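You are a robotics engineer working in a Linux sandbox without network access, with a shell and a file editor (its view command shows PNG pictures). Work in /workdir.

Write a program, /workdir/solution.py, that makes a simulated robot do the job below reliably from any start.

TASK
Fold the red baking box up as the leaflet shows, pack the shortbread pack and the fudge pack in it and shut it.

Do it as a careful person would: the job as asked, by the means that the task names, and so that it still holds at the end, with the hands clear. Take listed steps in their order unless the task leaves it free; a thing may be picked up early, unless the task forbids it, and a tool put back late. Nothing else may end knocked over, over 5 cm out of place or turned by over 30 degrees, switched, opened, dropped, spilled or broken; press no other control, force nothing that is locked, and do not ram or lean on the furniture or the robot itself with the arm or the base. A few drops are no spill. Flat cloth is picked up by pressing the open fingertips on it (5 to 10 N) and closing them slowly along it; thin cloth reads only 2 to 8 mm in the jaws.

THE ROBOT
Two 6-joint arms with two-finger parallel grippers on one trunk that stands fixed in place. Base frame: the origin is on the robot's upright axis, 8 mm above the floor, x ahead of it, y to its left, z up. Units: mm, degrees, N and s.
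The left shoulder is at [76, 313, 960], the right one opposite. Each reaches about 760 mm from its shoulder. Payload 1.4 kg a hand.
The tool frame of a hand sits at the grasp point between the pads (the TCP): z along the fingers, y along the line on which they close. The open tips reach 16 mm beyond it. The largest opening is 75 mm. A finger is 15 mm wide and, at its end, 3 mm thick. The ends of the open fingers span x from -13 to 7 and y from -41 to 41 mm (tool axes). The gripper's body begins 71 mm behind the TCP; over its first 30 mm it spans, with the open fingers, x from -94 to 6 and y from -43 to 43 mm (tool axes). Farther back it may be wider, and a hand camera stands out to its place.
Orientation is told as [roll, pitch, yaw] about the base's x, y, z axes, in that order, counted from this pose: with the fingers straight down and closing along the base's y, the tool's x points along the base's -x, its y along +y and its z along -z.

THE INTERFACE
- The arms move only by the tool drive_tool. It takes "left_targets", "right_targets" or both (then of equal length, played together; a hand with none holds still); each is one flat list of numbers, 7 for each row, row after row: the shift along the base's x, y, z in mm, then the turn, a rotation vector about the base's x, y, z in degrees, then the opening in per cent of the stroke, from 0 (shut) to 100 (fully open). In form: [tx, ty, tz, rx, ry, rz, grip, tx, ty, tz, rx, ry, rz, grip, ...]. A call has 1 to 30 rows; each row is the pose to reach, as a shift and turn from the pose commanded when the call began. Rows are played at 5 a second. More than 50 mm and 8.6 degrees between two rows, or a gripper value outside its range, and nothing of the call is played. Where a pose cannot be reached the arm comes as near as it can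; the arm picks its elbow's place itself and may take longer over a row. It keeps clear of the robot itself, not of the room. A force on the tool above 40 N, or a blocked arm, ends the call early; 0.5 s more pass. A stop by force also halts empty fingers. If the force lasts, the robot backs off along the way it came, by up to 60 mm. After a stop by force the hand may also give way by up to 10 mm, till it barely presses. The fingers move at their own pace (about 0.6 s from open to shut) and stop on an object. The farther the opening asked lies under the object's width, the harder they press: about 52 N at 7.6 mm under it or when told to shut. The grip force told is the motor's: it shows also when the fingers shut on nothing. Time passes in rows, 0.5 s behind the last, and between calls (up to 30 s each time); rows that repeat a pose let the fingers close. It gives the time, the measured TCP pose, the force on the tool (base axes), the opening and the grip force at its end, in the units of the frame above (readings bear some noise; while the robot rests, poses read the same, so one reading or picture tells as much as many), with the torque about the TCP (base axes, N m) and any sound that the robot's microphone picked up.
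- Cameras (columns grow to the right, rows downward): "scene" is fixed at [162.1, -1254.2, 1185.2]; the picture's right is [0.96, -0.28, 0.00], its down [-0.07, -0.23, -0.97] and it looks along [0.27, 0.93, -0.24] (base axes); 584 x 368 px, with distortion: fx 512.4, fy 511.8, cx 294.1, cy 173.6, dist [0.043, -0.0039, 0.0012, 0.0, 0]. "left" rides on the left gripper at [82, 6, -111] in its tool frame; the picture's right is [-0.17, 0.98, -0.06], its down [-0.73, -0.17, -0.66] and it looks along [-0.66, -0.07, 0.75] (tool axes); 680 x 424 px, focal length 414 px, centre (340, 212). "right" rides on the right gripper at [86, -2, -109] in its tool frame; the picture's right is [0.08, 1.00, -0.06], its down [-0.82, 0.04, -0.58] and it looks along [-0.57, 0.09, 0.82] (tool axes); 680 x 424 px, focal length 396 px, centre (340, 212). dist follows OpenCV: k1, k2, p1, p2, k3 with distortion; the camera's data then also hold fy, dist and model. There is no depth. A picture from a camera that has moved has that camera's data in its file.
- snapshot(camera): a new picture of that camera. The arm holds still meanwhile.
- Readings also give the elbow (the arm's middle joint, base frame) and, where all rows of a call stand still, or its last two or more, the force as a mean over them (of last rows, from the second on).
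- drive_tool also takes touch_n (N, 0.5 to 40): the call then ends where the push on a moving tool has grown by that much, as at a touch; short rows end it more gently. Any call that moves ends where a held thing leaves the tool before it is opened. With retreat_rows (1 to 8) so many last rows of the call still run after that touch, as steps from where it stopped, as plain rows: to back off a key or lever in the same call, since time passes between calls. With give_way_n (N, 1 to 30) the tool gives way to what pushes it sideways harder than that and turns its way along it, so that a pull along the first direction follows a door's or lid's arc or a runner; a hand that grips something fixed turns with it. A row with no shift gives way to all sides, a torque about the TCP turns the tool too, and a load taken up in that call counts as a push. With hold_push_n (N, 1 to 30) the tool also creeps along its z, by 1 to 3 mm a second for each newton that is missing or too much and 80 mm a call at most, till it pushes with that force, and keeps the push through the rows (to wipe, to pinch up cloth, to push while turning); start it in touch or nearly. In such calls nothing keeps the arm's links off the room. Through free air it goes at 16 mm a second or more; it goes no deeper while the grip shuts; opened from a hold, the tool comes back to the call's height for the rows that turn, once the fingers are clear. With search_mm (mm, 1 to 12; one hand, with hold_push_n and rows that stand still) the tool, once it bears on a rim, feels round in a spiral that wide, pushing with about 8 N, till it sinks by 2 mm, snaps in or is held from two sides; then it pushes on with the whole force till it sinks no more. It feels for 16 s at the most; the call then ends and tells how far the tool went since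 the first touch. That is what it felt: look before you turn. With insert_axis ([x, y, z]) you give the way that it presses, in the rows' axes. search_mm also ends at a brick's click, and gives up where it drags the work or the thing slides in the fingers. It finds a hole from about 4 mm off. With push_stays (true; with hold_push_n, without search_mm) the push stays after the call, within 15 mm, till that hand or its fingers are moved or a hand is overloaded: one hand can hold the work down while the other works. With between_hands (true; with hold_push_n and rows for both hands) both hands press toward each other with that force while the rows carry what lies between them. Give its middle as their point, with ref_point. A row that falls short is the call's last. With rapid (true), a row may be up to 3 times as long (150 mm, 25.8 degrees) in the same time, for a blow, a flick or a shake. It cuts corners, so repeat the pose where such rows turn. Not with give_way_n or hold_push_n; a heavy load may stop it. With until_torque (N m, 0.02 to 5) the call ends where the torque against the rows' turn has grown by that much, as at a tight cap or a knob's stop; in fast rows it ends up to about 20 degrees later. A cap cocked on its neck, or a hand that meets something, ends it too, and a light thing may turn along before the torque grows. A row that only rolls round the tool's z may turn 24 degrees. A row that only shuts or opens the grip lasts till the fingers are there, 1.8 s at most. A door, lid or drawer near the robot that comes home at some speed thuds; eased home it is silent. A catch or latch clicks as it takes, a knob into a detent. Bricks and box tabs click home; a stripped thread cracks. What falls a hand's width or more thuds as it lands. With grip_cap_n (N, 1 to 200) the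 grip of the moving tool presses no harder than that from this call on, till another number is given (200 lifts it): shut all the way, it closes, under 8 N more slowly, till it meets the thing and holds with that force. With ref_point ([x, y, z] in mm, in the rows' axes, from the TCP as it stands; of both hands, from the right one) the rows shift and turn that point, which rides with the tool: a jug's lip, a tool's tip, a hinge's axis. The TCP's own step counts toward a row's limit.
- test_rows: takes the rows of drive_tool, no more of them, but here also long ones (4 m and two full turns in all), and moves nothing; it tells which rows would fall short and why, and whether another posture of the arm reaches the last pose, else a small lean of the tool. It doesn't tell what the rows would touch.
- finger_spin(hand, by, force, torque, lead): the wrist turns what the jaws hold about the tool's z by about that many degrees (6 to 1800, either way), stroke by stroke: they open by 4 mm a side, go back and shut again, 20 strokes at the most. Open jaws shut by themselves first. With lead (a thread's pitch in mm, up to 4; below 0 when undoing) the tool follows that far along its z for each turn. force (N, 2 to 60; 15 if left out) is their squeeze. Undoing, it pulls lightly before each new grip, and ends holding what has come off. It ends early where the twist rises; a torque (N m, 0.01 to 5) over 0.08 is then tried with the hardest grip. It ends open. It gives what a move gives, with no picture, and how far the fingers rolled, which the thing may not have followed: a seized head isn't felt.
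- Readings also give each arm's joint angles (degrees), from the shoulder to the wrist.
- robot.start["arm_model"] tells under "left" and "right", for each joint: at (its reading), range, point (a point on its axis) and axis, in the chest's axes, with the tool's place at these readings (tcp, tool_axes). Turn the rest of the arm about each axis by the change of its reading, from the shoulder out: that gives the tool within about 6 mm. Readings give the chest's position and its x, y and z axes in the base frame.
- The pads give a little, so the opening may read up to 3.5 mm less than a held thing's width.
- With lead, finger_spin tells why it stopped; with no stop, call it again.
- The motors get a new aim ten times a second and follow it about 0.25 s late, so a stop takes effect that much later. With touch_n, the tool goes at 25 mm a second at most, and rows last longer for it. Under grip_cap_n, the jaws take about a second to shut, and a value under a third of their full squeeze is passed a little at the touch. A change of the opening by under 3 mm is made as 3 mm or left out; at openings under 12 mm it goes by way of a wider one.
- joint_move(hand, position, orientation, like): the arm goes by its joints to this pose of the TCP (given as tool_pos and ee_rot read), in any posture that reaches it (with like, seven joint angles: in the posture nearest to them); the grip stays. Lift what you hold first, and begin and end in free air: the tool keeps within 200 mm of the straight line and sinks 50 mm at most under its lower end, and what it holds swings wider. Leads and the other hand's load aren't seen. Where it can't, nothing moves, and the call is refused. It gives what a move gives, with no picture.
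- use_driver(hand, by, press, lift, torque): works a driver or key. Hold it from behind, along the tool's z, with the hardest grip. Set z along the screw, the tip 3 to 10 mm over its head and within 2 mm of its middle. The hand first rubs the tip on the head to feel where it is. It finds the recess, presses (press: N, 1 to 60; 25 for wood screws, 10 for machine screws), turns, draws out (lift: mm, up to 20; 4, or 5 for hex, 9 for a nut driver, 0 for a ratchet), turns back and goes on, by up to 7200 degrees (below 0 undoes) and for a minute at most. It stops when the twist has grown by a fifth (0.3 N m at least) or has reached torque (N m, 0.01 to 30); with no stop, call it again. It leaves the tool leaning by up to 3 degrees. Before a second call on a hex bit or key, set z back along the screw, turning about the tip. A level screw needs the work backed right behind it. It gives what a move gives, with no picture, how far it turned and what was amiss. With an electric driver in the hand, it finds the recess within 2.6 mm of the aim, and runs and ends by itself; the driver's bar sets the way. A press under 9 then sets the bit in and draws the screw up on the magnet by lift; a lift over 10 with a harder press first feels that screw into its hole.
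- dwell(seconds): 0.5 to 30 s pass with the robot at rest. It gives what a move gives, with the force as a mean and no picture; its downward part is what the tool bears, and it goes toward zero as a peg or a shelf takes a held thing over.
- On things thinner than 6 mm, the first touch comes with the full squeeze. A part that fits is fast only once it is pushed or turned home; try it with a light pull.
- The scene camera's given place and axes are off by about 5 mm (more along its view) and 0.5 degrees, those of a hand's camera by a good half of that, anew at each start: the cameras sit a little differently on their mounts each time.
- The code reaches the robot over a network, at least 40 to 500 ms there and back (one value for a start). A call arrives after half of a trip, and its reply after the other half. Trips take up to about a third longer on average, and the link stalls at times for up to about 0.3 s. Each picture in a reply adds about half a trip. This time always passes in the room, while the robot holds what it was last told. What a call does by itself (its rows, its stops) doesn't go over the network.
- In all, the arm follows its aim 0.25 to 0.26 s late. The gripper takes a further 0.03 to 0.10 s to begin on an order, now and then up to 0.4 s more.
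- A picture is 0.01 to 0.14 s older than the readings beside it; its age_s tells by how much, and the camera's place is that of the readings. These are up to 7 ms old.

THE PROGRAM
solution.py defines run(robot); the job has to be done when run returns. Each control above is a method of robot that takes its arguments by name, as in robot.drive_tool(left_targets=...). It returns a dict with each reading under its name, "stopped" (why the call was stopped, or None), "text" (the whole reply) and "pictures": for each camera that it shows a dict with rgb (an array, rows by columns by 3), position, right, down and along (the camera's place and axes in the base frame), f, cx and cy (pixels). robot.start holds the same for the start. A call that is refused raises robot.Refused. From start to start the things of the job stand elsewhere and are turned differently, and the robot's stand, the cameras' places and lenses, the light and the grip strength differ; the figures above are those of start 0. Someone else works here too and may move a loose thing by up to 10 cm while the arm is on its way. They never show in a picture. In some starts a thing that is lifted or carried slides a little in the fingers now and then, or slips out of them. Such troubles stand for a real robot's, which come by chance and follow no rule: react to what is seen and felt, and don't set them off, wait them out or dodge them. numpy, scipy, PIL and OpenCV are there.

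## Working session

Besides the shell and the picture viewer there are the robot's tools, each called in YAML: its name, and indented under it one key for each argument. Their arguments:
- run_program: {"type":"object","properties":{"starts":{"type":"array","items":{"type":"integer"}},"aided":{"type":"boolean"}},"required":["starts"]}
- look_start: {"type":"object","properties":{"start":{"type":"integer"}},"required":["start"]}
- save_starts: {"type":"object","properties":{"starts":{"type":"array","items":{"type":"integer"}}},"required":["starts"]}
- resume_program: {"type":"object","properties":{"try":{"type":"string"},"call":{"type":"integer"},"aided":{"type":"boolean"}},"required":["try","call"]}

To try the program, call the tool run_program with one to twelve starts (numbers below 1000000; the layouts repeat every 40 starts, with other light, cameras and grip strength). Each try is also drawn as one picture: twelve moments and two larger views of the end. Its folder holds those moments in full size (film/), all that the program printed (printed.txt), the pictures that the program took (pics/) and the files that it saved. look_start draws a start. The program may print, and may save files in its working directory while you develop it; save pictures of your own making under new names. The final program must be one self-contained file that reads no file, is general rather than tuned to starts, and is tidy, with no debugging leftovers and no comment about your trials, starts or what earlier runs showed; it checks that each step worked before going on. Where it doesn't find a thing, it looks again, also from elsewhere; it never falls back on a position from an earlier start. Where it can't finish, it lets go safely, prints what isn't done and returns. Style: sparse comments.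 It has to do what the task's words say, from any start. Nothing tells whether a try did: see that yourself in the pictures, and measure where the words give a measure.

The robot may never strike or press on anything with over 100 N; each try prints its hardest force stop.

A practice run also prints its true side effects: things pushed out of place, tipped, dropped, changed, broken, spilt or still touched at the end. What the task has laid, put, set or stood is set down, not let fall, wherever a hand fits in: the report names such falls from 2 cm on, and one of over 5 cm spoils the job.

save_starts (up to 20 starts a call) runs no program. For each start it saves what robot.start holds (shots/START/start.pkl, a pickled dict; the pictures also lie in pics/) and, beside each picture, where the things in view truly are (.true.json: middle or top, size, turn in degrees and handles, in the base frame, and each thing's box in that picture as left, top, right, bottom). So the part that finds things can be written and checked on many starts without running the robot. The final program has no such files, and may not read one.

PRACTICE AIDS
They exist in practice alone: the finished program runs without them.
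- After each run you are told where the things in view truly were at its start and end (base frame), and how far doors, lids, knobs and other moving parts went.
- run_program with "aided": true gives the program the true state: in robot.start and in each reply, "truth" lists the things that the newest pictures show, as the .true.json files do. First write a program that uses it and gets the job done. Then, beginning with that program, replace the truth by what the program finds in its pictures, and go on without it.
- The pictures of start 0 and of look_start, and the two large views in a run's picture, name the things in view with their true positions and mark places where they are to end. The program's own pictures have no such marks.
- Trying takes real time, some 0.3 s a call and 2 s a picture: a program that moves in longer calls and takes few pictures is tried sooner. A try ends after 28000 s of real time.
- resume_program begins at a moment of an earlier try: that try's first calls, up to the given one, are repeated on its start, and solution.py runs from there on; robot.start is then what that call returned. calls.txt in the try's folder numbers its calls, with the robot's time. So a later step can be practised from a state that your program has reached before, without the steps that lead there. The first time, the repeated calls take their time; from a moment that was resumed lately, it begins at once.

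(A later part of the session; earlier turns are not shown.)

```bash
cd /workdir && wc -l src/*.py dev/*.py && cat dev/dry.py && cat dev/mk.sh && cat dev/hx.py
```

```text
   102 src/a_math.py
   140 src/b_box.py
   143 src/c_camera.py
   165 src/d_track.py
   212 src/e_arms.py
    30 src/f_room.py
   141 src/g_things.py
   145 src/h_work.py
   381 src/i_packs.py
   405 src/j_fold.py
    35 dev/ba.py
     7 dev/bp.py
    31 dev/cal.py
    17 dev/cal2.py
    28 dev/cal3.py
    65 dev/dry.py
    62 dev/dry_old.py
   219 dev/e1.py
    38 dev/e2.py
    19 dev/e3.py
    26 dev/e4.py
    15 dev/e5.py
    30 dev/e6.py
    56 dev/e7.py
    15 dev/e8.py
    17 dev/e9.py
    19 dev/ed.py
    31 dev/env.py
    98 dev/ex.py
    62 dev/fit0.py
    10 dev/fr.py
    19 dev/gt.py
     7 dev/gv.py
   123 dev/hx.py
    74 dev/hx_old.py
    20 dev/kin.py
    24 dev/kp.py
    19 dev/lf.py
   101 dev/lib.py
     9 dev/mont.py
    47 dev/pr.py
    11 dev/ps.py
    22 dev/reach.py
    17 dev/st.py
    24 dev/summ.py
    14 dev/t.py
     6 dev/t0.py
    19 dev/t1.py
     7 dev/t2.py
    29 dev/t3.py
    13 dev/t4.py
    48 dev/tipfit.py
    23 dev/vis.py
     6 dev/x1.py
    23 dev/x2.py
    13 dev/x3.py
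    27 dev/x_drop.py
   173 dev/xp.py
  3682 total
exec(open('/workdir/dev/env.py').read())
import traceback,collections
from multiprocessing import Pool
E=pickle.load(open('/workdir/dev/edges.pkl','rb'))
TI=Table.__init__
class M:
    class Refused(Exception): pass
    def __init__(m,st): m.start=st; m.cur=dict(st,stopped=None); m.n=m.rows=0
    def drive_tool(m,**k):
        m.n+=1
        for h in HANDS:
            if h+'_targets' in k:
                p0=np.array(m.cur[h+'_tool_pos']); R0=from_rpy(m.cur[h+'_ee_rot']); rows=np.reshape(k[h+'_targets'],(-1,7)); m.rows+=len(rows); last=np.zeros(7)
                for r in rows:
                    assert np.linalg.norm(r[:3]-last[:3])<50 and np.linalg.norm(rotvec(rot(r[3:6])@rot(last[3:6]).T))<8.6; last=r
                m.cur[h+'_tool_pos']=p0+r[:3]; m.cur[h+'_ee_rot']=to_rpy(rot(r[3:6])@R0); m.cur[h+"_width"]=r[6]*.75; m.cur[h+'_grasp_force']=8*(k.get('grip_cap_n') in (10,13) or abs(r[6]*.75-19)<.01)
        return {k:v for k,v in m.cur.items() if k.startswith(('left_','right_')) or k=='stopped'}
on=Arm.now; oo=Arm.orders
Arm.now=lambda arm,finger=0: Aim(arm.aim.tip+arm.aim.R[:,1]*finger*arm.aim.width/2,arm.aim.R,arm.aim.width,finger) if arm.aim else on(arm,finger)
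def orders(arm,aims): arm.path=aims; return oo(arm,aims)
Arm.orders=orders; Tracker.follow=lambda *a:1
class D(Folder):
    def view(s,*a): s.pics+=1
    def look(s,*a): s.pics+=1; s.tracker.x[ANGLE['back']]+=5*('back' in a); s.clicks+=1; return True
    def examine(s,h,kind): s.notes.append('EXAMINE'); return s.home_in(h,kind)
    def pry(s,*a): s.notes.append('PRY'); super().pry(*a)
    def spot(s,kind,*a): s.packs[kind]=s.tp[kind]; return s.angle("lid")<80
    def pinch(s,h,n,*a): s.tracker.x[ANGLE[n]]+=5*('wing' in n); return super().pinch(h,n,*a)
    def holds_pack(s,h): return abs(s.arms[h].grip-22)<.01
    def pick(s,kind): s.kind=kind; r=super().pick(kind); s.notes.append('%s%s'%(kind[0],r and (r[0][0],int(r[2]),r[3]))); s.form=r; return r
    def draw_near(s,p):
        super().draw_near(p); h=min(HANDS,key=lambda hand: np.linalg.norm(p.place-shoulder(hand))); s.tp[s.kind]=Pack(p.place+70*unit((shoulder(h)+[360,120*SIDE[h],0]-p.place)*[1,1,0]),p.yaw); s.notes.append('draw')
    def set_down(s,h,aim): super().set_down(h,aim); b=unit(-aim.R[:,0]*[1,1,0]); s.tp[s.kind]=Pack(np.r_[(aim.point-b*s.form[3])[:2],s.level+20],atan2(b[1],b[0])); s.notes.append('>'+fv(aim.point[:2])*int(s.angle('front')<45))
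    def slide(s,path,spots): super().slide(path,spots); s.notes.append('slide%s'%list(spots.values()))
    def play(s,orders,**k):
        f=[x for x in traceback.extract_stack() if '/src/' in x.filename and x.name not in('move','travel','go','approach','withdraw','settle')][-1]; tag='%s:%d'%(f.name,f.lineno)
        b=s.tracker.box; big=RADII>10.5; n=len(next(iter(orders.values())))
        for i in sorted({*range(0,n,2),n-1}):
            A={h:s.arms[h].path[i] if h in orders else s.arms[h].now() for h in HANDS}; B={h:hand_balls(h,A[h]) for h in HANDS}
            for h in orders:
                q,mg=s.tracker.joints_for(h,A[h].tip,A[h].R); o=orders[h][i][0]; j=np.minimum(q-LOW,HIGH-q).argmin()+1
                d={'trunk':(gap_to_trunk(hand_balls(h,(lambda p,R,*_:Aim(p+R@TIP,R,A[h].width))(*forward(h,o)))),52),'hand':(gap_between(*B.values()),45),'table':((B[h][:,2]-RADII)[big].min()-s.level,8),'j%d'%j:(mg,3),'leaf':(gap_to_block(B[h],s.L['centre'],spin(2,s.L['yaw']),np.array(s.L['size'])/2),10),'order':(np.minimum(o-LOW,HIGH-o).min(),0)}
                for kk,(v,lim) in d.items():
                    if v<lim: s.bad[tag+' '+kk]=min(s.bad.get(tag+' '+kk,99),v)
        return super().play(orders,**k)
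def one(a):
    s,edge,steps=a; st,T=shot(s); g=D(M(st)); g.pics=0; g.L=T.get('leaflet',dict(centre=[2000,0,0],yaw=0,size=[1,1,1])); g.notes=[]; g.bad={}; o,yaw=truepose(T); g.tracker.x[PLACE]=o; g.tracker.x[YAW]=yaw
    g.tp={k:Pack(np.r_[T[k+' pack']['centre'][:2],o[2]+18.5],T[k+' pack']['yaw']) for k in PACKS}
    G=globals(); G['find_blank']=lambda *a:True; Table.find_edge=lambda *a:edge or E[s]; Table.looks_bare=lambda *a:True; Table.__init__=lambda t,tr,v:TI(t,tr,[]); G['mount_error']=lambda *a:(np.zeros(3),0)
    try:
        for st_ in steps:
            if st_=='skip':
                for n in CREASES: g.tracker.expect(n,0 if n in('back','lid') else 90,1)
            elif st_=='jump': g.tracker.x[[0,1,YAW]]=*g.goal.origin[:2],g.goal.yaw; g.bad={}
            else: getattr(g,st_)()
    except Unfinished as e: g.notes.append('FAILED %s'%e)
    return g.notes,g.bad,(g.robot.n,g.robot.rows,g.pics)
if __name__=='__main__':
    if sys.argv[1]=='fold': J=[(s,e,['survey','jump']+[x for x in STEPS[2:] if x!='pack']) for s in(11,) for e in eval(sys.argv[2])]; N=['%d/%d'%j[1] for j in J]
    else: J=[(s,None,['survey','arrange','skip','pack']) for s in eval(sys.argv[2])]; N=[j[0] for j in J]
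    W=collections.defaultdict(list)
    for n,(notes,bad,c) in zip(N,Pool(2).map(one,J,1)):
        print(n,' '.join(notes).replace("'",'').replace(', ',',') or c)
        for k,v in bad.items(): W[k].append('%s:%.0f'%(n,v))
    for k,v in W.items(): print(k,*v[:8],'+%d'%(len(v)-8) if len(v)>8 else '')
#!/bin/bash
# usage: mk.sh STOP CHEAT [state files]
cd /workdir; cat src/*.py dev/hx.py > solution.py
python3 - "$@" >> solution.py <<'P'
import sys,zlib,base64
print("STOP=%r\nCHEAT=%s\nBLOBS=%r"%(sys.argv[1],sys.argv[2],[base64.b64encode(zlib.compress(open(f,'rb').read())).decode() for f in sys.argv[3:]]))
P


# ---- development harness
import pickle, builtins, os
np.set_printoptions(precision=1,suppress=True,linewidth=170)
def print(*a,**k):
    with open('out.txt','a') as f: builtins.print(*a,**k,file=f)
TRUE={'left side':'left side','right side':'right side','left front ear':'left front ear','right front ear':'right front ear','left back ear':'left back ear','right back ear':'right back ear','front wall':'front','wall top':'rim','inner wall':'inner','back wall':'back','lid':'lid','left lid wing':'left wing','right lid wing':'right wing','lid flap':'flap'}
def short(n): return ''.join(w[0] for w in n.split()).upper() if ' ' in n else n
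def fv(v,f='%.0f'): return '('+' '.join(f%x for x in v)+')'
class Spy:
    def __init__(s,r): s.r=r; s.start=r.start; s.Refused=r.Refused; s.T={}; s.calls=s.bangs=0; s.clock=0; s.note(r.start)
    def note(s,r):
        s.now={t['name'].replace('red baking box ','').replace('red baking ',''):t for t in r.get('truth') or []}; s.T.update(s.now); s.clock=r.get('clock',s.clock); s.last=r if 'clock' in r else getattr(s,'last',r)
        ex={k:v for k,v in r.items() if not k.startswith(('left_','right_','chest')) and k not in('text','clock','truth','pictures','taken','arm_model','stops so far') and 'joints allow' not in k and 'mean' not in k and v is not None}
        if ex and 'clock' in r and s.calls:
            import re
            print('!',s.calls,re.sub(r"hand out of reach, approached as far as the arm can|[{}'\"]|row \d+|the |; short.*",'',str(r.get('stopped') or ex))[:70]); trace('>>',r.get('stopped') or ex)
            s.bangs+=1
            if s.bangs>7: raise RuntimeError('too many stops')
        return r
    def __getattr__(s,k):
        def f(**a): s.calls+=1; return s.note(getattr(s.r,k)(**a))
        return f
    def angles(s): return {TRUE[k]:t['now'] for k,t in s.now.items() if k in TRUE}
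def trace(*a):
    with open('trace.txt','a') as f: builtins.print(*a,file=f)
def both(*a): print(*a); trace('>>',*a)
class DevJob(Folder):
    log=[]; wr=[]; shown={}; depth=0
    def view(s,name,pic=None):
        v=super().view(name,pic); p=dict(v.cam.pic); p['rgb']=cv2.imencode('.png',p['rgb'])[1]
        s.log.append(dict(name=name,pic=p,eye=v.cam.eye,q=v.q,load=v.load,x=s.tracker.x.copy(),P=s.tracker.P.copy(),truth=dict(s.robot.T),call=s.robot.calls,by=s.who(),arms={h:(a.q,a.load,a.width) for h,a in s.arms.items()})); return v
    def who(s):
        import traceback
        st=[f for f in traceback.extract_stack() if f.filename==DevJob.who.__code__.co_filename and f.lineno<trace.__code__.co_firstlineno and f.name not in('look','approach','go','attempt','insist','move','<listcomp>','<genexpr>')]
        return '%s:%d'%(st[-1].name,st[-1].lineno) if st else ''
    def off(s):
        t=s.robot.T.get('box'); b=s.tracker.box
        return np.r_[(b.R.T@(t['centre']-b.origin))[:3],(t['yaw']-b.yaw+90)%180-90] if t else np.zeros(4)
    def fresh(s,n): return s.robot.angles().get(n,np.nan)
    def true(s,n): return {TRUE[k]:t['now'] for k,t in s.robot.T.items() if k in TRUE}.get(n,np.nan)
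    def look(s,h,*creases):
        ok=super().look(h,*creases); e=s.log[-1]; e['post']=s.tracker.x.copy(); e['creases']=creases; e['ok']=ok
        bad=[n for n in CREASES if abs(s.angle(n)-s.fresh(n))>(5 if n in creases else 15)]
        (both if not ok or set(bad)&set(creases) else trace)(s.robot.calls,'look#%d'%(len(s.log)-1),h[0],e['by'],'' if ok else 'LOST',fv(s.off()),*['%s=%.0f/%.0f'%(short(n),s.angle(n),s.true(n)) for n in dict.fromkeys([*creases,*bad])])
        if CHEAT:
            for n in set(bad)&set(creases): s.tracker.expect(n,s.true(n),3)
        return ok
    def spot(s,kind,*a,**k):
        ok=super().spot(kind,*a,**k); t=s.robot.T.get(kind+' pack'); d=np.r_[(s.packs[kind].place-t['centre'])[:2],(s.packs[kind].yaw-t['yaw']+90)%180-90] if ok and t else np.zeros(3)
        (both if ok==('looks_shut' in s.who()) or abs(d).max()>25 else trace)(s.robot.calls,'spot#%d'%(len(s.log)-1),kind,s.who(),fv(d) if ok else 'NONE',fv(t['centre']) if t else ''); return ok
    def play(s,orders,**k):
        try: return super().play(orders,**k)
        finally:
            for h in orders: s.show(h,s.who())
    def show(s,h,tag=''):
        a=s.arms[h]; b=s.tracker.box; f=a.aim.finger if a.aim else 0; n=a.now(f); out=''
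        for k,v in s.robot.angles().items():
            if abs(v-s.shown.get(k,0))>.9: out+=' %s=%.0f'%(short(k),v); s.shown[k]=v
        s.wr.append((h,a.q,a.order,a.wrench))
        d=s.off()
        if abs(d-s.shown.get('d',0)).max()>=1.5: out+=' dB'+fv(d); s.shown['d']=d
        trace(s.robot.calls,tag,h[0],fv(b.R.T@(n.point-b.origin)),'e'+fv(b.R.T@(n.point-a.aim.point)) if a.aim else '','r'+fv(b.R.T@rvec_(n.R@a.aim.R.T)) if a.aim else '','F'+fv(b.R.T@a.force(f)),'|%.0f w%.0f/%.0f'%(np.linalg.norm(s.robot.last[h+'_contact_force']),a.width,a.squeeze),out)
    def keep(s,step):
        d={k:v for k,v in s.__dict__.items() if k not in('robot','last_view')}; d['shown']=s.shown; d['step']=step; d['calls']=s.robot.calls; d['T']=s.robot.T
        pickle.dump(dump(d),open('state_%s_%d.pkl'%(step,s.robot.calls),'wb'))
    def restore(s):
        import base64,zlib
        D=[undump(pickle.loads(zlib.decompress(base64.b64decode(b))),{}) for b in BLOBS]
        s.__dict__.update(min(D,key=lambda d:sum(np.linalg.norm(d['arms'][h].p-s.arms[h].p) for h in HANDS))); s.robot.calls=s.calls; s.robot.T={**s.T,**s.robot.T}
        for a in s.arms.values(): a.tracker=s.tracker; a.cap=getattr(a,'cap',200)
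        if s.table: Table.looks_bare=lambda *a:True
def report(name,after):
    f=getattr(Folder,name)
    def g(s,*a,**k):
        c=s.robot.calls; r=f(s,*a,**k); both(c,name,after(s,r,*a)); return r
    setattr(DevJob,name,g)
def ang(s,*n): return ' '.join('%s=%.0f'%(short(k),s.true(k)) for k in n)
report('pinch',lambda s,r,h,n,k,*a:'%d%s'%(k,'+' if r else '-')+ang(s,n))
report('bend',lambda s,r,h,n,*a:ang(s,n)); report('turn_ear',lambda s,r,h,n:ang(s,n))
for n_ in('raise_front','roll_in','seat'): report(n_,lambda s,r,*a:ang(s,'front','rim','inner')+' c%d'%s.clicks)
for n_ in('fold_back','lift_lid','swing_lid','tuck'): report(n_,lambda s,r,*a:ang(s,'back','lid','flap'))
report('slide',lambda s,r,path,spots:'%s%s'%(fv([*(path[-1].origin-path[0].origin)[:2],wrap(path[-1].yaw-path[0].yaw)]),fv(s.off()[[0,1,3]])))
report('pick',lambda s,r,k:'%s %s'%(k,r and (r[0][0],*map(int,r[1:])))); report('draw_near',lambda s,r,k:''); report('pry',lambda s,r,*a:inbox(s,'shortbread')+inbox(s,'fudge')); report('examine',lambda s,r,h,k:'%s %s %s'%(k,inbox(s,k),r and fv([*(s.packs[k].place-10*s.packs[k].R[:,2]-s.tracker.box.origin)@s.tracker.box.R,(s.packs[k].yaw-s.tracker.box.yaw)%180,s.packs[k].pitch,s.packs[k].roll])))
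report('survey',lambda s,r:'edge %.0f %.0f box %s off%s'%(s.table.crossing,s.table.yaw,fv([*s.tracker.box.origin,s.tracker.box.yaw]),fv(s.off())))
def inbox(s,k):
    t,b=s.robot.T.get(k+' pack'),s.robot.T.get('box')
    return fv([*(np.array(t['centre'])-b['centre'])@s.tracker.box.R,(t['yaw']-b['yaw'])%180]) if t else ''
report('pack_in',lambda s,r,k,x:inbox(s,k))
STEPS=['survey','arrange','fold_sides','fold_ears','fold_front','fold_back','fold_wings','pack','shut','let_go']
def run(robot):
    g=DevJob(Spy(robot)); g.step='survey'
    if BLOBS and robot.start.get('clock',0)>0: g.restore()
    try:
        for step in STEPS[STEPS.index(g.step):]:
            g.keep(step)
            if step==STOP: break
            getattr(g,step)()
        both('END t=%.0f calls=%d pics=%d'%(g.robot.clock,g.robot.calls,len(g.log)))
    except (Unfinished,robot.Refused) as e: both('FAILED',g.robot.calls,step,e)
    except Exception:
        import traceback; both(traceback.format_exc()[-60 if g.robot.bangs>7 else -400:])
    finally: pickle.dump(g.log,open('log.pkl','wb')); pickle.dump(g.wr,open('wr.pkl','wb'))
rvec_=rotvec
def gap_between(balls, others):
    return (np.linalg.norm(balls[:, None] - others, axis=2) - RADII[:, None] - RADII).min()
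def dump(o):
    if isinstance(o,np.ndarray): return ('@nd',o.tolist())
    if isinstance(o,np.generic): return o.item()
    if isinstance(o,dict): return {k:dump(v) for k,v in o.items()}
    if isinstance(o,(list,tuple)): return type(o)(dump(v) for v in o)
    if hasattr(o,'__dict__'): return ('@obj',type(o).__name__,dump({k:v for k,v in o.__dict__.items() if not(k=='tracker' and type(o).__name__=='Arm') and k!='looks'}))
    return o
def undump(o,m):
    if isinstance(o,tuple) and o and isinstance(o[0],str):
        if o[0]=='@nd': return np.array(o[1])
        if o[0]=='@obj': x=object.__new__(globals()[o[1]]); x.__dict__.update(undump(o[2],m)); return x
    if isinstance(o,dict): return {k:undump(v,m) for k,v in o.items()}
    if isinstance(o,(list,tuple)): return type(o)(undump(v,m) for v in o)
    return o
def frame(z,y):
    z=unit(z); y=unit(y-z*(y@z)); return np.column_stack([np.cross(y,z),y,z])
```

```bash
cd /workdir && cat src/i_packs.py
```

```text
# ---------------------------------------------------------------- making room, and handling the packs

PACK_GRIP = 10.
NEAR, NARROW = 45., 64.
BLANK_AREA = np.array([[-135, -195], [135, 353]])
WORK_AREAS = np.array([[[-160, -325], [160, 390]], [[-65, 390], [65, 480]]])
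READY_TO_PACK = {name: 90 * (name not in ('back', 'lid')) for name in CREASES}
GRASPS = sorted(((max(lean / 10, -lean / 4) + (roll / 6) ** 2 + (shift / 12) ** 2, lean, roll, shift) for lean in (-18, -9, 0, 10, 20, 28, 35)
                 for roll in range(-15, 16, 5) for shift in (-30, -15, 0, 15, 30)))


def gap_to_area(points, box, *areas):
    flat = ((points - box.origin) @ box.R)[:, :2]
    return min(np.linalg.norm(flat - np.clip(flat, *area), axis=1).min() for area in areas)


def nearer_hand(point):
    return 'left' if point[1] > 0 else 'right'


def box_path(box, goal, n):
    return [box.placed(*(box.origin + f * (goal.origin - box.origin))[:2], box.yaw + f * wrap(goal.yaw - box.yaw)) for f in np.linspace(0, 1, n)]


class Packer(Worker):
    def __init__(self, robot):
        super().__init__(robot)
        self.packs, self.table, self.goal = {}, None, None

    def view(self, name, pic=None):
        view = super().view(name, pic)
        if name in HANDS and self.holds_pack(name):
            arm = self.arms[name]
            view.hide(arm.p + 1.3 * Pack((0, 0, 0), atan2(arm.R[1, 0], arm.R[0, 0])).points)
        return view

    def release(self, hand):
        """Sets down a pack or frees a panel that is still held."""
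        arm = self.arms[hand]
        now = arm.now()
        if self.holds_pack(hand):
            self.set_down(hand, now.but(shift=(self.level + 6 - now.point[2]) * Z))
        elif arm.cap != UNCAPPED or arm.squeeze > 3 and arm.width > 1.5:
            arm.extra = np.zeros(6)
            self.move(hand, *[now.but(tighter=arm.width - arm.grip)] * 3)
            self.move(hand, now.but(width=min(STROKE, arm.width + 40)), grip_cap_n=UNCAPPED)

    def let_go(self):
        """Takes both hands clear; where one is in the other's way, that one goes first."""
        for k in range(6):
            with suppress(Blocked):
                for hand in sorted(HANDS, key=lambda hand: self.arms[hand].p[2], reverse=k % 2 == 0):
                    self.release(hand)
                    self.rest(hand)
                return
        raise Unfinished('the hands are stuck')

    def insist(self, attempt, tries, failure):
        """Repeats an attempt, which is told its number, till it reports success."""
        for k in range(tries):
            try:
                if attempt(k):
                    return
            except Blocked:
                self.tracker.unsettle(8, 3, 10)
                self.let_go()
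        raise Unfinished(failure)

    def survey(self):
        """Finds the blank, the table's edge and the packs, and chooses where to fold."""
        pictures, tracker = self.robot.start['pictures'], self.tracker
        for hand, arm in self.arms.items():
            self.mount[hand] = mount_error(pictures[hand], arm.p, arm.R, arm.width)[0]
        views = [self.view(name, pictures[name]) for name in ('scene', *HANDS)]
        found = find_blank(tracker, views)
        for k, more in enumerate(self.look_round()):
            views += more
            if found:
                tracker.unsettle(1, .5)
                for view in more:
                    tracker.follow(view)
            found = found or find_blank(tracker, views)
            if found and k > 2:
                break
        else:
            raise Unfinished('the blank is not to be seen')
        for kind in PACKS:
            self.spot(kind, views)
        table = self.table = Table(tracker, views)
        way = np.sign(cos(tracker.box.yaw))
        self.away, (self.lid_hand, self.front_hand) = way * X, HANDS[::int(way)]
        borne = [table.crossing - way * y * sin(table.yaw) + margin for y, margin in ((-240, 15), (-80, 60), (60, 60), (340, 10))]
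        self.goal = tracker.box.placed(np.clip(max(borne), 380, 412), -30 * way, 90 - 90 * way)

    def spot(self, kind, views, middle=(480, 0), reach=(320, 800)):
        level = np.array([*middle[:2], self.level + 2 * PACK_HALF[2]])
        self.packs.pop(kind, None)
        for ground, enough in GROUNDS:
            fits = [find_pack(kind, ground, view, self.tracker.camera(view)[0], level, reach) for view in views]
            likeness, place, yaw = max(fits, key=lambda fit: fit[0])
            if likeness > enough:
                self.packs[kind] = Pack(place, yaw)
                return True
        return False

    def locate(self, kind):
        if kind not in self.packs and not any(self.spot(kind, views + [self.view('scene')]) for views in self.look_round(2)):
            raise Unfinished(f'the {kind} pack is not to be seen')
        return self.packs[kind]

    def obstacles(self, kind):
        return np.vstack([self.tracker.box.walls(), *(pack.points for name, pack in self.packs.items() if name != kind)])

    def best_grasp(self, pack, obstacles, hands=HANDS, limit=np.inf):
        """The hand and the most upright grasp that reach a pack."""
        slack = 3 if pack.gap_to(obstacles) < NEAR else -8
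        for cost, *form in GRASPS:
            options = []
            for hand in hands:
                for way in (1, -1) * bool(cost <= limit and np.linalg.norm((pack.place - shoulder(hand))[:2]) < 740):
                    aim = pack.grasp(way, *form).but(width=NARROW)
                    room = self.room(hand, aim)
                    if room > 0:
                        room = min(room, gap_to_points(hand_balls(hand, aim), obstacles) + slack)
                    if room > 0 and self.room(hand, aim.but(shift=65 * Z)) > 0:
                        options.append((room, hand, (way, *form)))
            if options:
                return max(options)[1:]
        return None

    def reaching(self, hand, point, force=(0, 0, 0)):
        """An aim for the shut fingers that leans as far as the distance demands."""
        out = (point - shoulder(hand)) * [1, 1, 0]
        return Aim(point, tool(unit(out), np.clip((np.linalg.norm(out) - 420) / 4.6, 0, 38 if point[2] < self.level + 16 else 48)), 0, force=force)

    def draw_near(self, pack):
        """Draws in a pack that no grasp reaches: the shut fingers hook over its far edge, or else press on its top."""
        hand = nearer_hand(pack.place)
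        across = np.cross(Z, unit((pack.place - shoulder(hand)) * [1, 1, 0]))
        way = unit((shoulder(hand) + [360, 120 * SIDE[hand], 0] - pack.place) * [1, 1, 0])
        rim = 1 / max(abs(way @ spin(2, pack.yaw)) / PACK_HALF)
        top = sorted(pack.place + .7 * (pack.points - pack.place), key=lambda point: np.linalg.norm(point - pack.place + rim * way))
        for point in (pack.place - (rim + 22) * way, pack.place - (rim + 10) * way, *top):
            aim = Aim(point, rot(-52 * across) @ tool(SIDE[hand] * across), 0)
            if self.room(hand, aim.but(shift=-12 * Z)) > 0:
                self.go(hand, aim.but(shift=70 * Z))
                self.move(hand, aim, aim.but(force=-3.5 * Z), aim.but(shift=80 * way, force=way - 3.5 * Z), step=6)
                return
        raise Unfinished('a pack lies out of reach')

    def pry(self, pack, obstacles):
        """Parts a pack from what hems it in: one finger draws it off by its top while the other pushes the wall away."""
        hand, box = nearer_hand(pack.place), self.tracker.box
        toward = unit((min(obstacles - pack.place, key=np.linalg.norm) @ box.R) * [1, 1, 0])
        blade = max((np.cross(toward, s * Z) for s in (1, -1)), key=lambda blade: box.R @ blade @ (pack.place - shoulder(hand)))
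        middle = (pack.place - box.origin) @ box.R
        at, top = Plane(self.tracker, middle, toward, blade, 10), middle[2]
        self.go(hand, at(0, 90, 12))
        self.move(hand, at(0, top + 10, 12))
        self.move(hand, at(0, top, 12), at(0, top, 12, press=5), at(-8, top, 12, 54, -1, -1, 5), at(-8, top + 5, 12, 44, -1), step=4)
        self.tracker.unsettle(10, 3)

    def home_in(self, hand, kind):
        """Follows a lying pack till it is seen from right over its grasp."""
        for _ in range(4):
            pack = self.packs[kind]
            plan = self.best_grasp(pack, self.obstacles(kind), [hand])
            above = pack.grasp(*plan[1]) if plan else self.reaching(hand, pack.place + 70 * unit(shoulder(hand) - pack.place))
            rise = 75 + 125 * max(-above.R[2, 0], 0)
            self.go(hand, self.first_within_reach(hand, [above.but(shift=rise * Z + back * above.R[:, 0], width=STROKE) for back in (35, 0)]))
            self.look(hand)
            if not self.spot(kind, [self.last_view], pack.place, 130) or np.linalg.norm(self.packs[kind].place - pack.place) < 10:
                break
        return kind in self.packs

    def examine(self, hand, kind):
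        """Looks from three sides at a pack that may have fallen against the box."""
        middle, sights = np.array([*self.packs.pop(kind).place[:2], self.level]), []
        out = unit((middle - shoulder(hand)) * [1, 1, 0])
        self.tracker.unsettle(4, 2)
        for turn in (-70, 70, 0):
            blade = spin(2, turn) @ out
            self.approach(hand, self.first_within_reach(hand, [Aim(middle - 45 * blade - back * out + 150 * Z, tool(blade), STROKE) for back in range(0, 200, 20)]))
            sights.append((self.last_view, self.tracker.camera(self.last_view)[0]))
        likeness, pack = fit_fallen_pack(kind, sights, middle)
        if likeness > .73:
            self.packs[kind] = pack
        return kind in self.packs

    def pick(self, kind):
        """Grips a pack where it is seen to lie; gives the hand and the way, lean and shift with which it holds it, or None."""
        pack = self.locate(kind)
        plan = self.best_grasp(pack, self.obstacles(kind))
        hand = plan[0] if plan else nearer_hand(pack.place)
        self.rest(OTHER[hand])
        if not (self.examine if pack.gap_to(self.tracker.box.walls()) < NEAR else self.home_in)(hand, kind):
            return None
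        pack, obstacles = self.packs[kind], self.obstacles(kind)
        plan, hemmed = self.best_grasp(pack, obstacles, [hand]), pack.gap_to(obstacles) < NEAR
        if not plan:
            if not self.best_grasp(pack, obstacles[:0] if hemmed else obstacles):
                self.draw_near(pack)
            elif not self.best_grasp(pack, obstacles):
                self.pry(pack, obstacles)
            return None
        way, lean, _, shift = plan[1]
        arm, aim = self.arms[hand], pack.grasp(*plan[1]).but(width=NARROW if hemmed else STROKE)
        self.travel({hand: aim.but(shift=(70 if hemmed else 55) * Z)})
        self.move(hand, aim.but(shift=26 * Z))
        self.settle(hand, 2.5, 1 + hemmed)
        self.move(hand, aim, step=7)
        self.close_on(hand, aim.but(width=52, tighter=30), PACK_GRIP)
        if self.holds_pack(hand):
            return hand, way, np.clip(lean + way * pack.pitch, -18, 35), shift
        self.move(hand, arm.now().but(width=aim.width), grip_cap_n=UNCAPPED)
        return None

    def holds_pack(self, hand):
        arm = self.arms[hand]
        return arm.cap == PACK_GRIP and 42 < arm.width < 60 and arm.squeeze > 3

    def carry(self, hand, aim, height):
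        """Takes the held pack to that height above the aim; False if it is lost on the way."""
        self.withdraw(hand, height + 4)
        if self.holds_pack(hand):
            self.travel({hand: aim.but(shift=height * Z, width=52, tighter=30, force=Z)}, 24)
        return self.holds_pack(hand)

    def set_down(self, hand, aim):
        """False if the pack slips out on the way down."""
        gently = all(self.holds_pack(hand) and self.move(hand, aim.but(shift=height * Z, width=52, tighter=30), step=step)
                     for height, step in ((30, 10), (10, 7), (-3, 4)))
        loose = self.arms[hand].now().but(width=62)
        self.move(hand, loose, loose, grip_cap_n=UNCAPPED)
        self.withdraw(hand)
        return gently

    def parking_place(self, kind, hand, way, lean, shift):
        """The best free spot for a held pack, and the hand's aim there."""
        table, path = self.table, box_path(self.tracker.box, self.goal, 7)
        obstacles, spots = self.obstacles(kind), []
        for place in level_grid([440, 420 * SIDE[hand], self.level + 20], (220, 220), 20).reshape(-1, 3):
            for turn in (0, 45, -45, 90, -90):
                pack = Pack(place, turn + 90 - 90 * way)
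                behind, along = table.place(pack.points).T
                if behind.min() > 8 and behind.max() < 380:
                    detour = 1000 * (gap_to_area(pack.points, self.goal, *WORK_AREAS) < 12) + 2 * max(abs(along.mean()) - 420, 0)
                    spots.append((detour + abs(np.linalg.norm((place - shoulder(hand))[:2]) - 380) + abs(place[1]) + abs(turn), pack))
        for _, pack in sorted(spots, key=lambda spot: spot[0]):
            aim = pack.grasp(way, lean, 0, shift)
            if (pack.gap_to(obstacles) > 30 and all(gap_to_area(pack.points, box, BLANK_AREA) > 25 for box in path)
                    and (abs(table.place(pack.place)[1]) < 425 or table.looks_bare(pack.points)) and self.room(hand, aim) > 0):
                return pack, aim
        raise Unfinished(f'there is no room for the {kind} pack')

    def clear_away(self, kind, sliding):
        """Sets a pack aside if it lies where the blank is to slide, where the hands are to work or where they could not get it later."""
        def attempt(_):
            pack = self.locate(kind)
            if sliding:
                free = all(gap_to_area(pack.points, box, BLANK_AREA) > 15 for box in box_path(self.tracker.box, self.goal, 7))
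            else:
                free = gap_to_area(pack.points, self.goal, *WORK_AREAS) > 0 and self.best_grasp(pack, self.goal.folded(READY_TO_PACK).walls(), limit=4)
            if not free and (held := self.pick(kind)):
                hand, (pack, aim) = held[0], self.parking_place(kind, *held)
                del self.packs[kind]
                if self.carry(hand, aim, 32 if self.angle('left side') + self.angle('right side') < 45 else 64):
                    self.set_down(hand, aim)
                    self.spot(kind, [self.view(hand)], pack.place, 60)
            return free
        self.insist(attempt, 8, f'the {kind} pack cannot be set aside')

    def slide(self, path, spots):
        """Presses on the box at these spots, one for each hand, and slides it along the path; the hand that goes less far presses less."""
        tracks = {hand: np.array([box.at(*spot, HALF_CARD) for box in path]) for hand, spot in spots.items()}
        ways = {hand: np.linalg.norm(track[-1] - track[0]) + 1 for hand, track in tracks.items()}
        presses = {hand: max(3., 14 * way / max(ways.values())) for hand, way in ways.items()}
        for hand, track in tracks.items():
            self.move(hand, self.reaching(hand, track[0] + 12 * Z), step=20)
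            self.move(hand, *(self.reaching(hand, track[0], -force * Z) for force in (0, 3, presses[hand])), step=5)
        orders = {}
        for hand, track in tracks.items():
            steps = np.diff(track, axis=0)
            pulls = steps / np.maximum(np.linalg.norm(steps, axis=1, keepdims=True), 12 / len(steps))
            stages = [(track[0], .4 * pulls[0]), (track[0], .8 * pulls[0]), *zip(track[1:], pulls)]
            orders[hand] = self.arms[hand].orders([self.reaching(hand, point + 7 * pull, presses[hand] * (.44 * pull - Z)) for point, pull in stages])
        self.play(orders)
        for hand in spots:
            if self.arms[hand].aim:
                self.settle(hand, 8, 1, 2)
        self.play({hand: self.arms[hand].orders([self.arms[hand].now().but(force=-share * press * Z) for share in (1, 1, .4, 0)])
                   for hand, press in presses.items()})
        self.tracker.x[[0, 1, YAW]] = *path[-1].origin[:2], path[-1].yaw
        self.tracker.unsettle(15, 5)

    def sliding_plan(self):
        """A path toward the goal, and the spots at which both hands, or else one, can press all along it."""
        box = self.tracker.box
        across = (0, -55, 55, -105, 105) if self.angle('left side') + self.angle('right side') < 45 else (0,)

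        def within_reach(hand, rows, path):
            spots = sorted(((x, y) for y in rows for x in across if panel_at(np.array([x, y])) >= 0), key=lambda spot: np.hypot(spot[0], spot[1] - rows[0]))
            return next((spot for spot in spots if all(self.table.place(pose.at(*spot))[0] > 25 and self.room(hand, self.reaching(hand, pose.at(*spot))) > 3
                                                       for pose in path[::4] + path[-1:])), None)
        path = box_path(box, self.goal, int((np.linalg.norm(self.goal.origin - box.origin) + 3 * abs(wrap(self.goal.yaw - box.yaw))) / 10) + 3)
        for part in (path, path[:len(path) // 2 + 1]):
            spots = {self.front_hand: within_reach(self.front_hand, (-20, -60) if len(across) == 1 else (-60, -115, 0), part),
                     self.lid_hand: within_reach(self.lid_hand, (250, 290, 210), part)}
            if all(spots.values()):
                return part, spots
        shift = self.goal.at(0, 70) - box.at(0, 70)
        shift += self.table.R @ X * max(0, 60 - self.table.place(box.at(0, 230) + shift)[0])
        path = box_path(box, box.placed(*(box.origin + shift)[:2], box.yaw), int(np.linalg.norm(shift) / 10) + 3)
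        for hand in sorted(HANDS, key=lambda hand: np.linalg.norm(box.at(0, 70) - shoulder(hand))):
            if spot := within_reach(hand, (60, 0, 170), path):
                return path, {hand: spot}
        raise Unfinished('the box lies out of reach')

    def in_place(self, shift, turn):
        box = self.tracker.box
        return np.linalg.norm((box.at(0, 70) - self.goal.at(0, 70))[:2] * [1, .6]) < shift and abs(wrap(box.yaw - self.goal.yaw)) < turn

    def arrange(self):
        """Slides the box to where both hands can work on it, with the packs out of the way."""
        def attempt(k):
            if self.in_place(12 + k, 3 + k / 3):
                return True
            for kind in PACKS:
                self.clear_away(kind, True)
            path, spots = self.sliding_plan()
            self.rest(*(hand for hand in HANDS if hand not in spots or self.arms[hand].p[1] * SIDE[hand] < 100 and k == 0))
            for hand in spots:
                self.withdraw(hand, 100)
            self.travel({hand: self.reaching(hand, path[0].at(*spot, 100)) for hand, spot in spots.items()})
            if not any([self.look(hand) for hand in spots]):
                self.seek_box(next(iter(spots)))
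            if max(np.linalg.norm(self.tracker.box.at(*spot) - path[0].at(*spot)) for spot in spots.values()) < 15:
                self.slide(box_path(self.tracker.box, path[-1], len(path)), spots)
                for hand in spots:
                    self.withdraw(hand, 100)
                if not any([self.look(hand) for hand in spots]):
                    self.seek_box(next(iter(spots)))
            return False
        self.insist(attempt, 10, 'the box cannot be slid into reach')
        for kind in PACKS:
            self.clear_away(kind, False)

    def pack_in(self, kind, y):
        """Lays a pack across the box, y from its middle."""
        def berth():
            return Pack(self.tracker.box.at(0, y, HALF_CARD + 20), self.tracker.box.yaw)

        def lay(hand, form):
            if not self.carry(hand, berth().grasp(*form), 66):
                return False
            if not self.look(hand):
                self.seek_box(hand)
            if not self.carry(hand, berth().grasp(*form), 56):
                return False
            self.settle(hand, 2, 2)
            return self.set_down(hand, berth().grasp(*form))

        def attempt(_):
            if not (held := self.pick(kind)):
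                return False
            hand, _, lean, shift = held
            try:
                if not lay(hand, (self.away[0], lean, 0, shift)):
                    return False
            finally:
                now = self.arms[hand].now()
                self.packs[kind] = Pack([*now.point[:2], self.level + 20], atan2(now.R[1, 0], now.R[0, 0]))
            self.approach(hand, self.plane(-45, y, Y, 5)(0, 115, 0, STROKE, 0))
            if not self.spot(kind, [self.last_view], berth().place, 60):
                self.packs[kind] = berth()
                return False
            flat = (self.packs[kind].points - self.tracker.box.origin) @ self.tracker.box.R
            return abs(flat[:, 0]).max() < 77 and -72 < flat[:, 1].min() and flat[:, 1].max() < 88
        self.insist(attempt, 9, f'the {kind} pack cannot be laid in the box')
```

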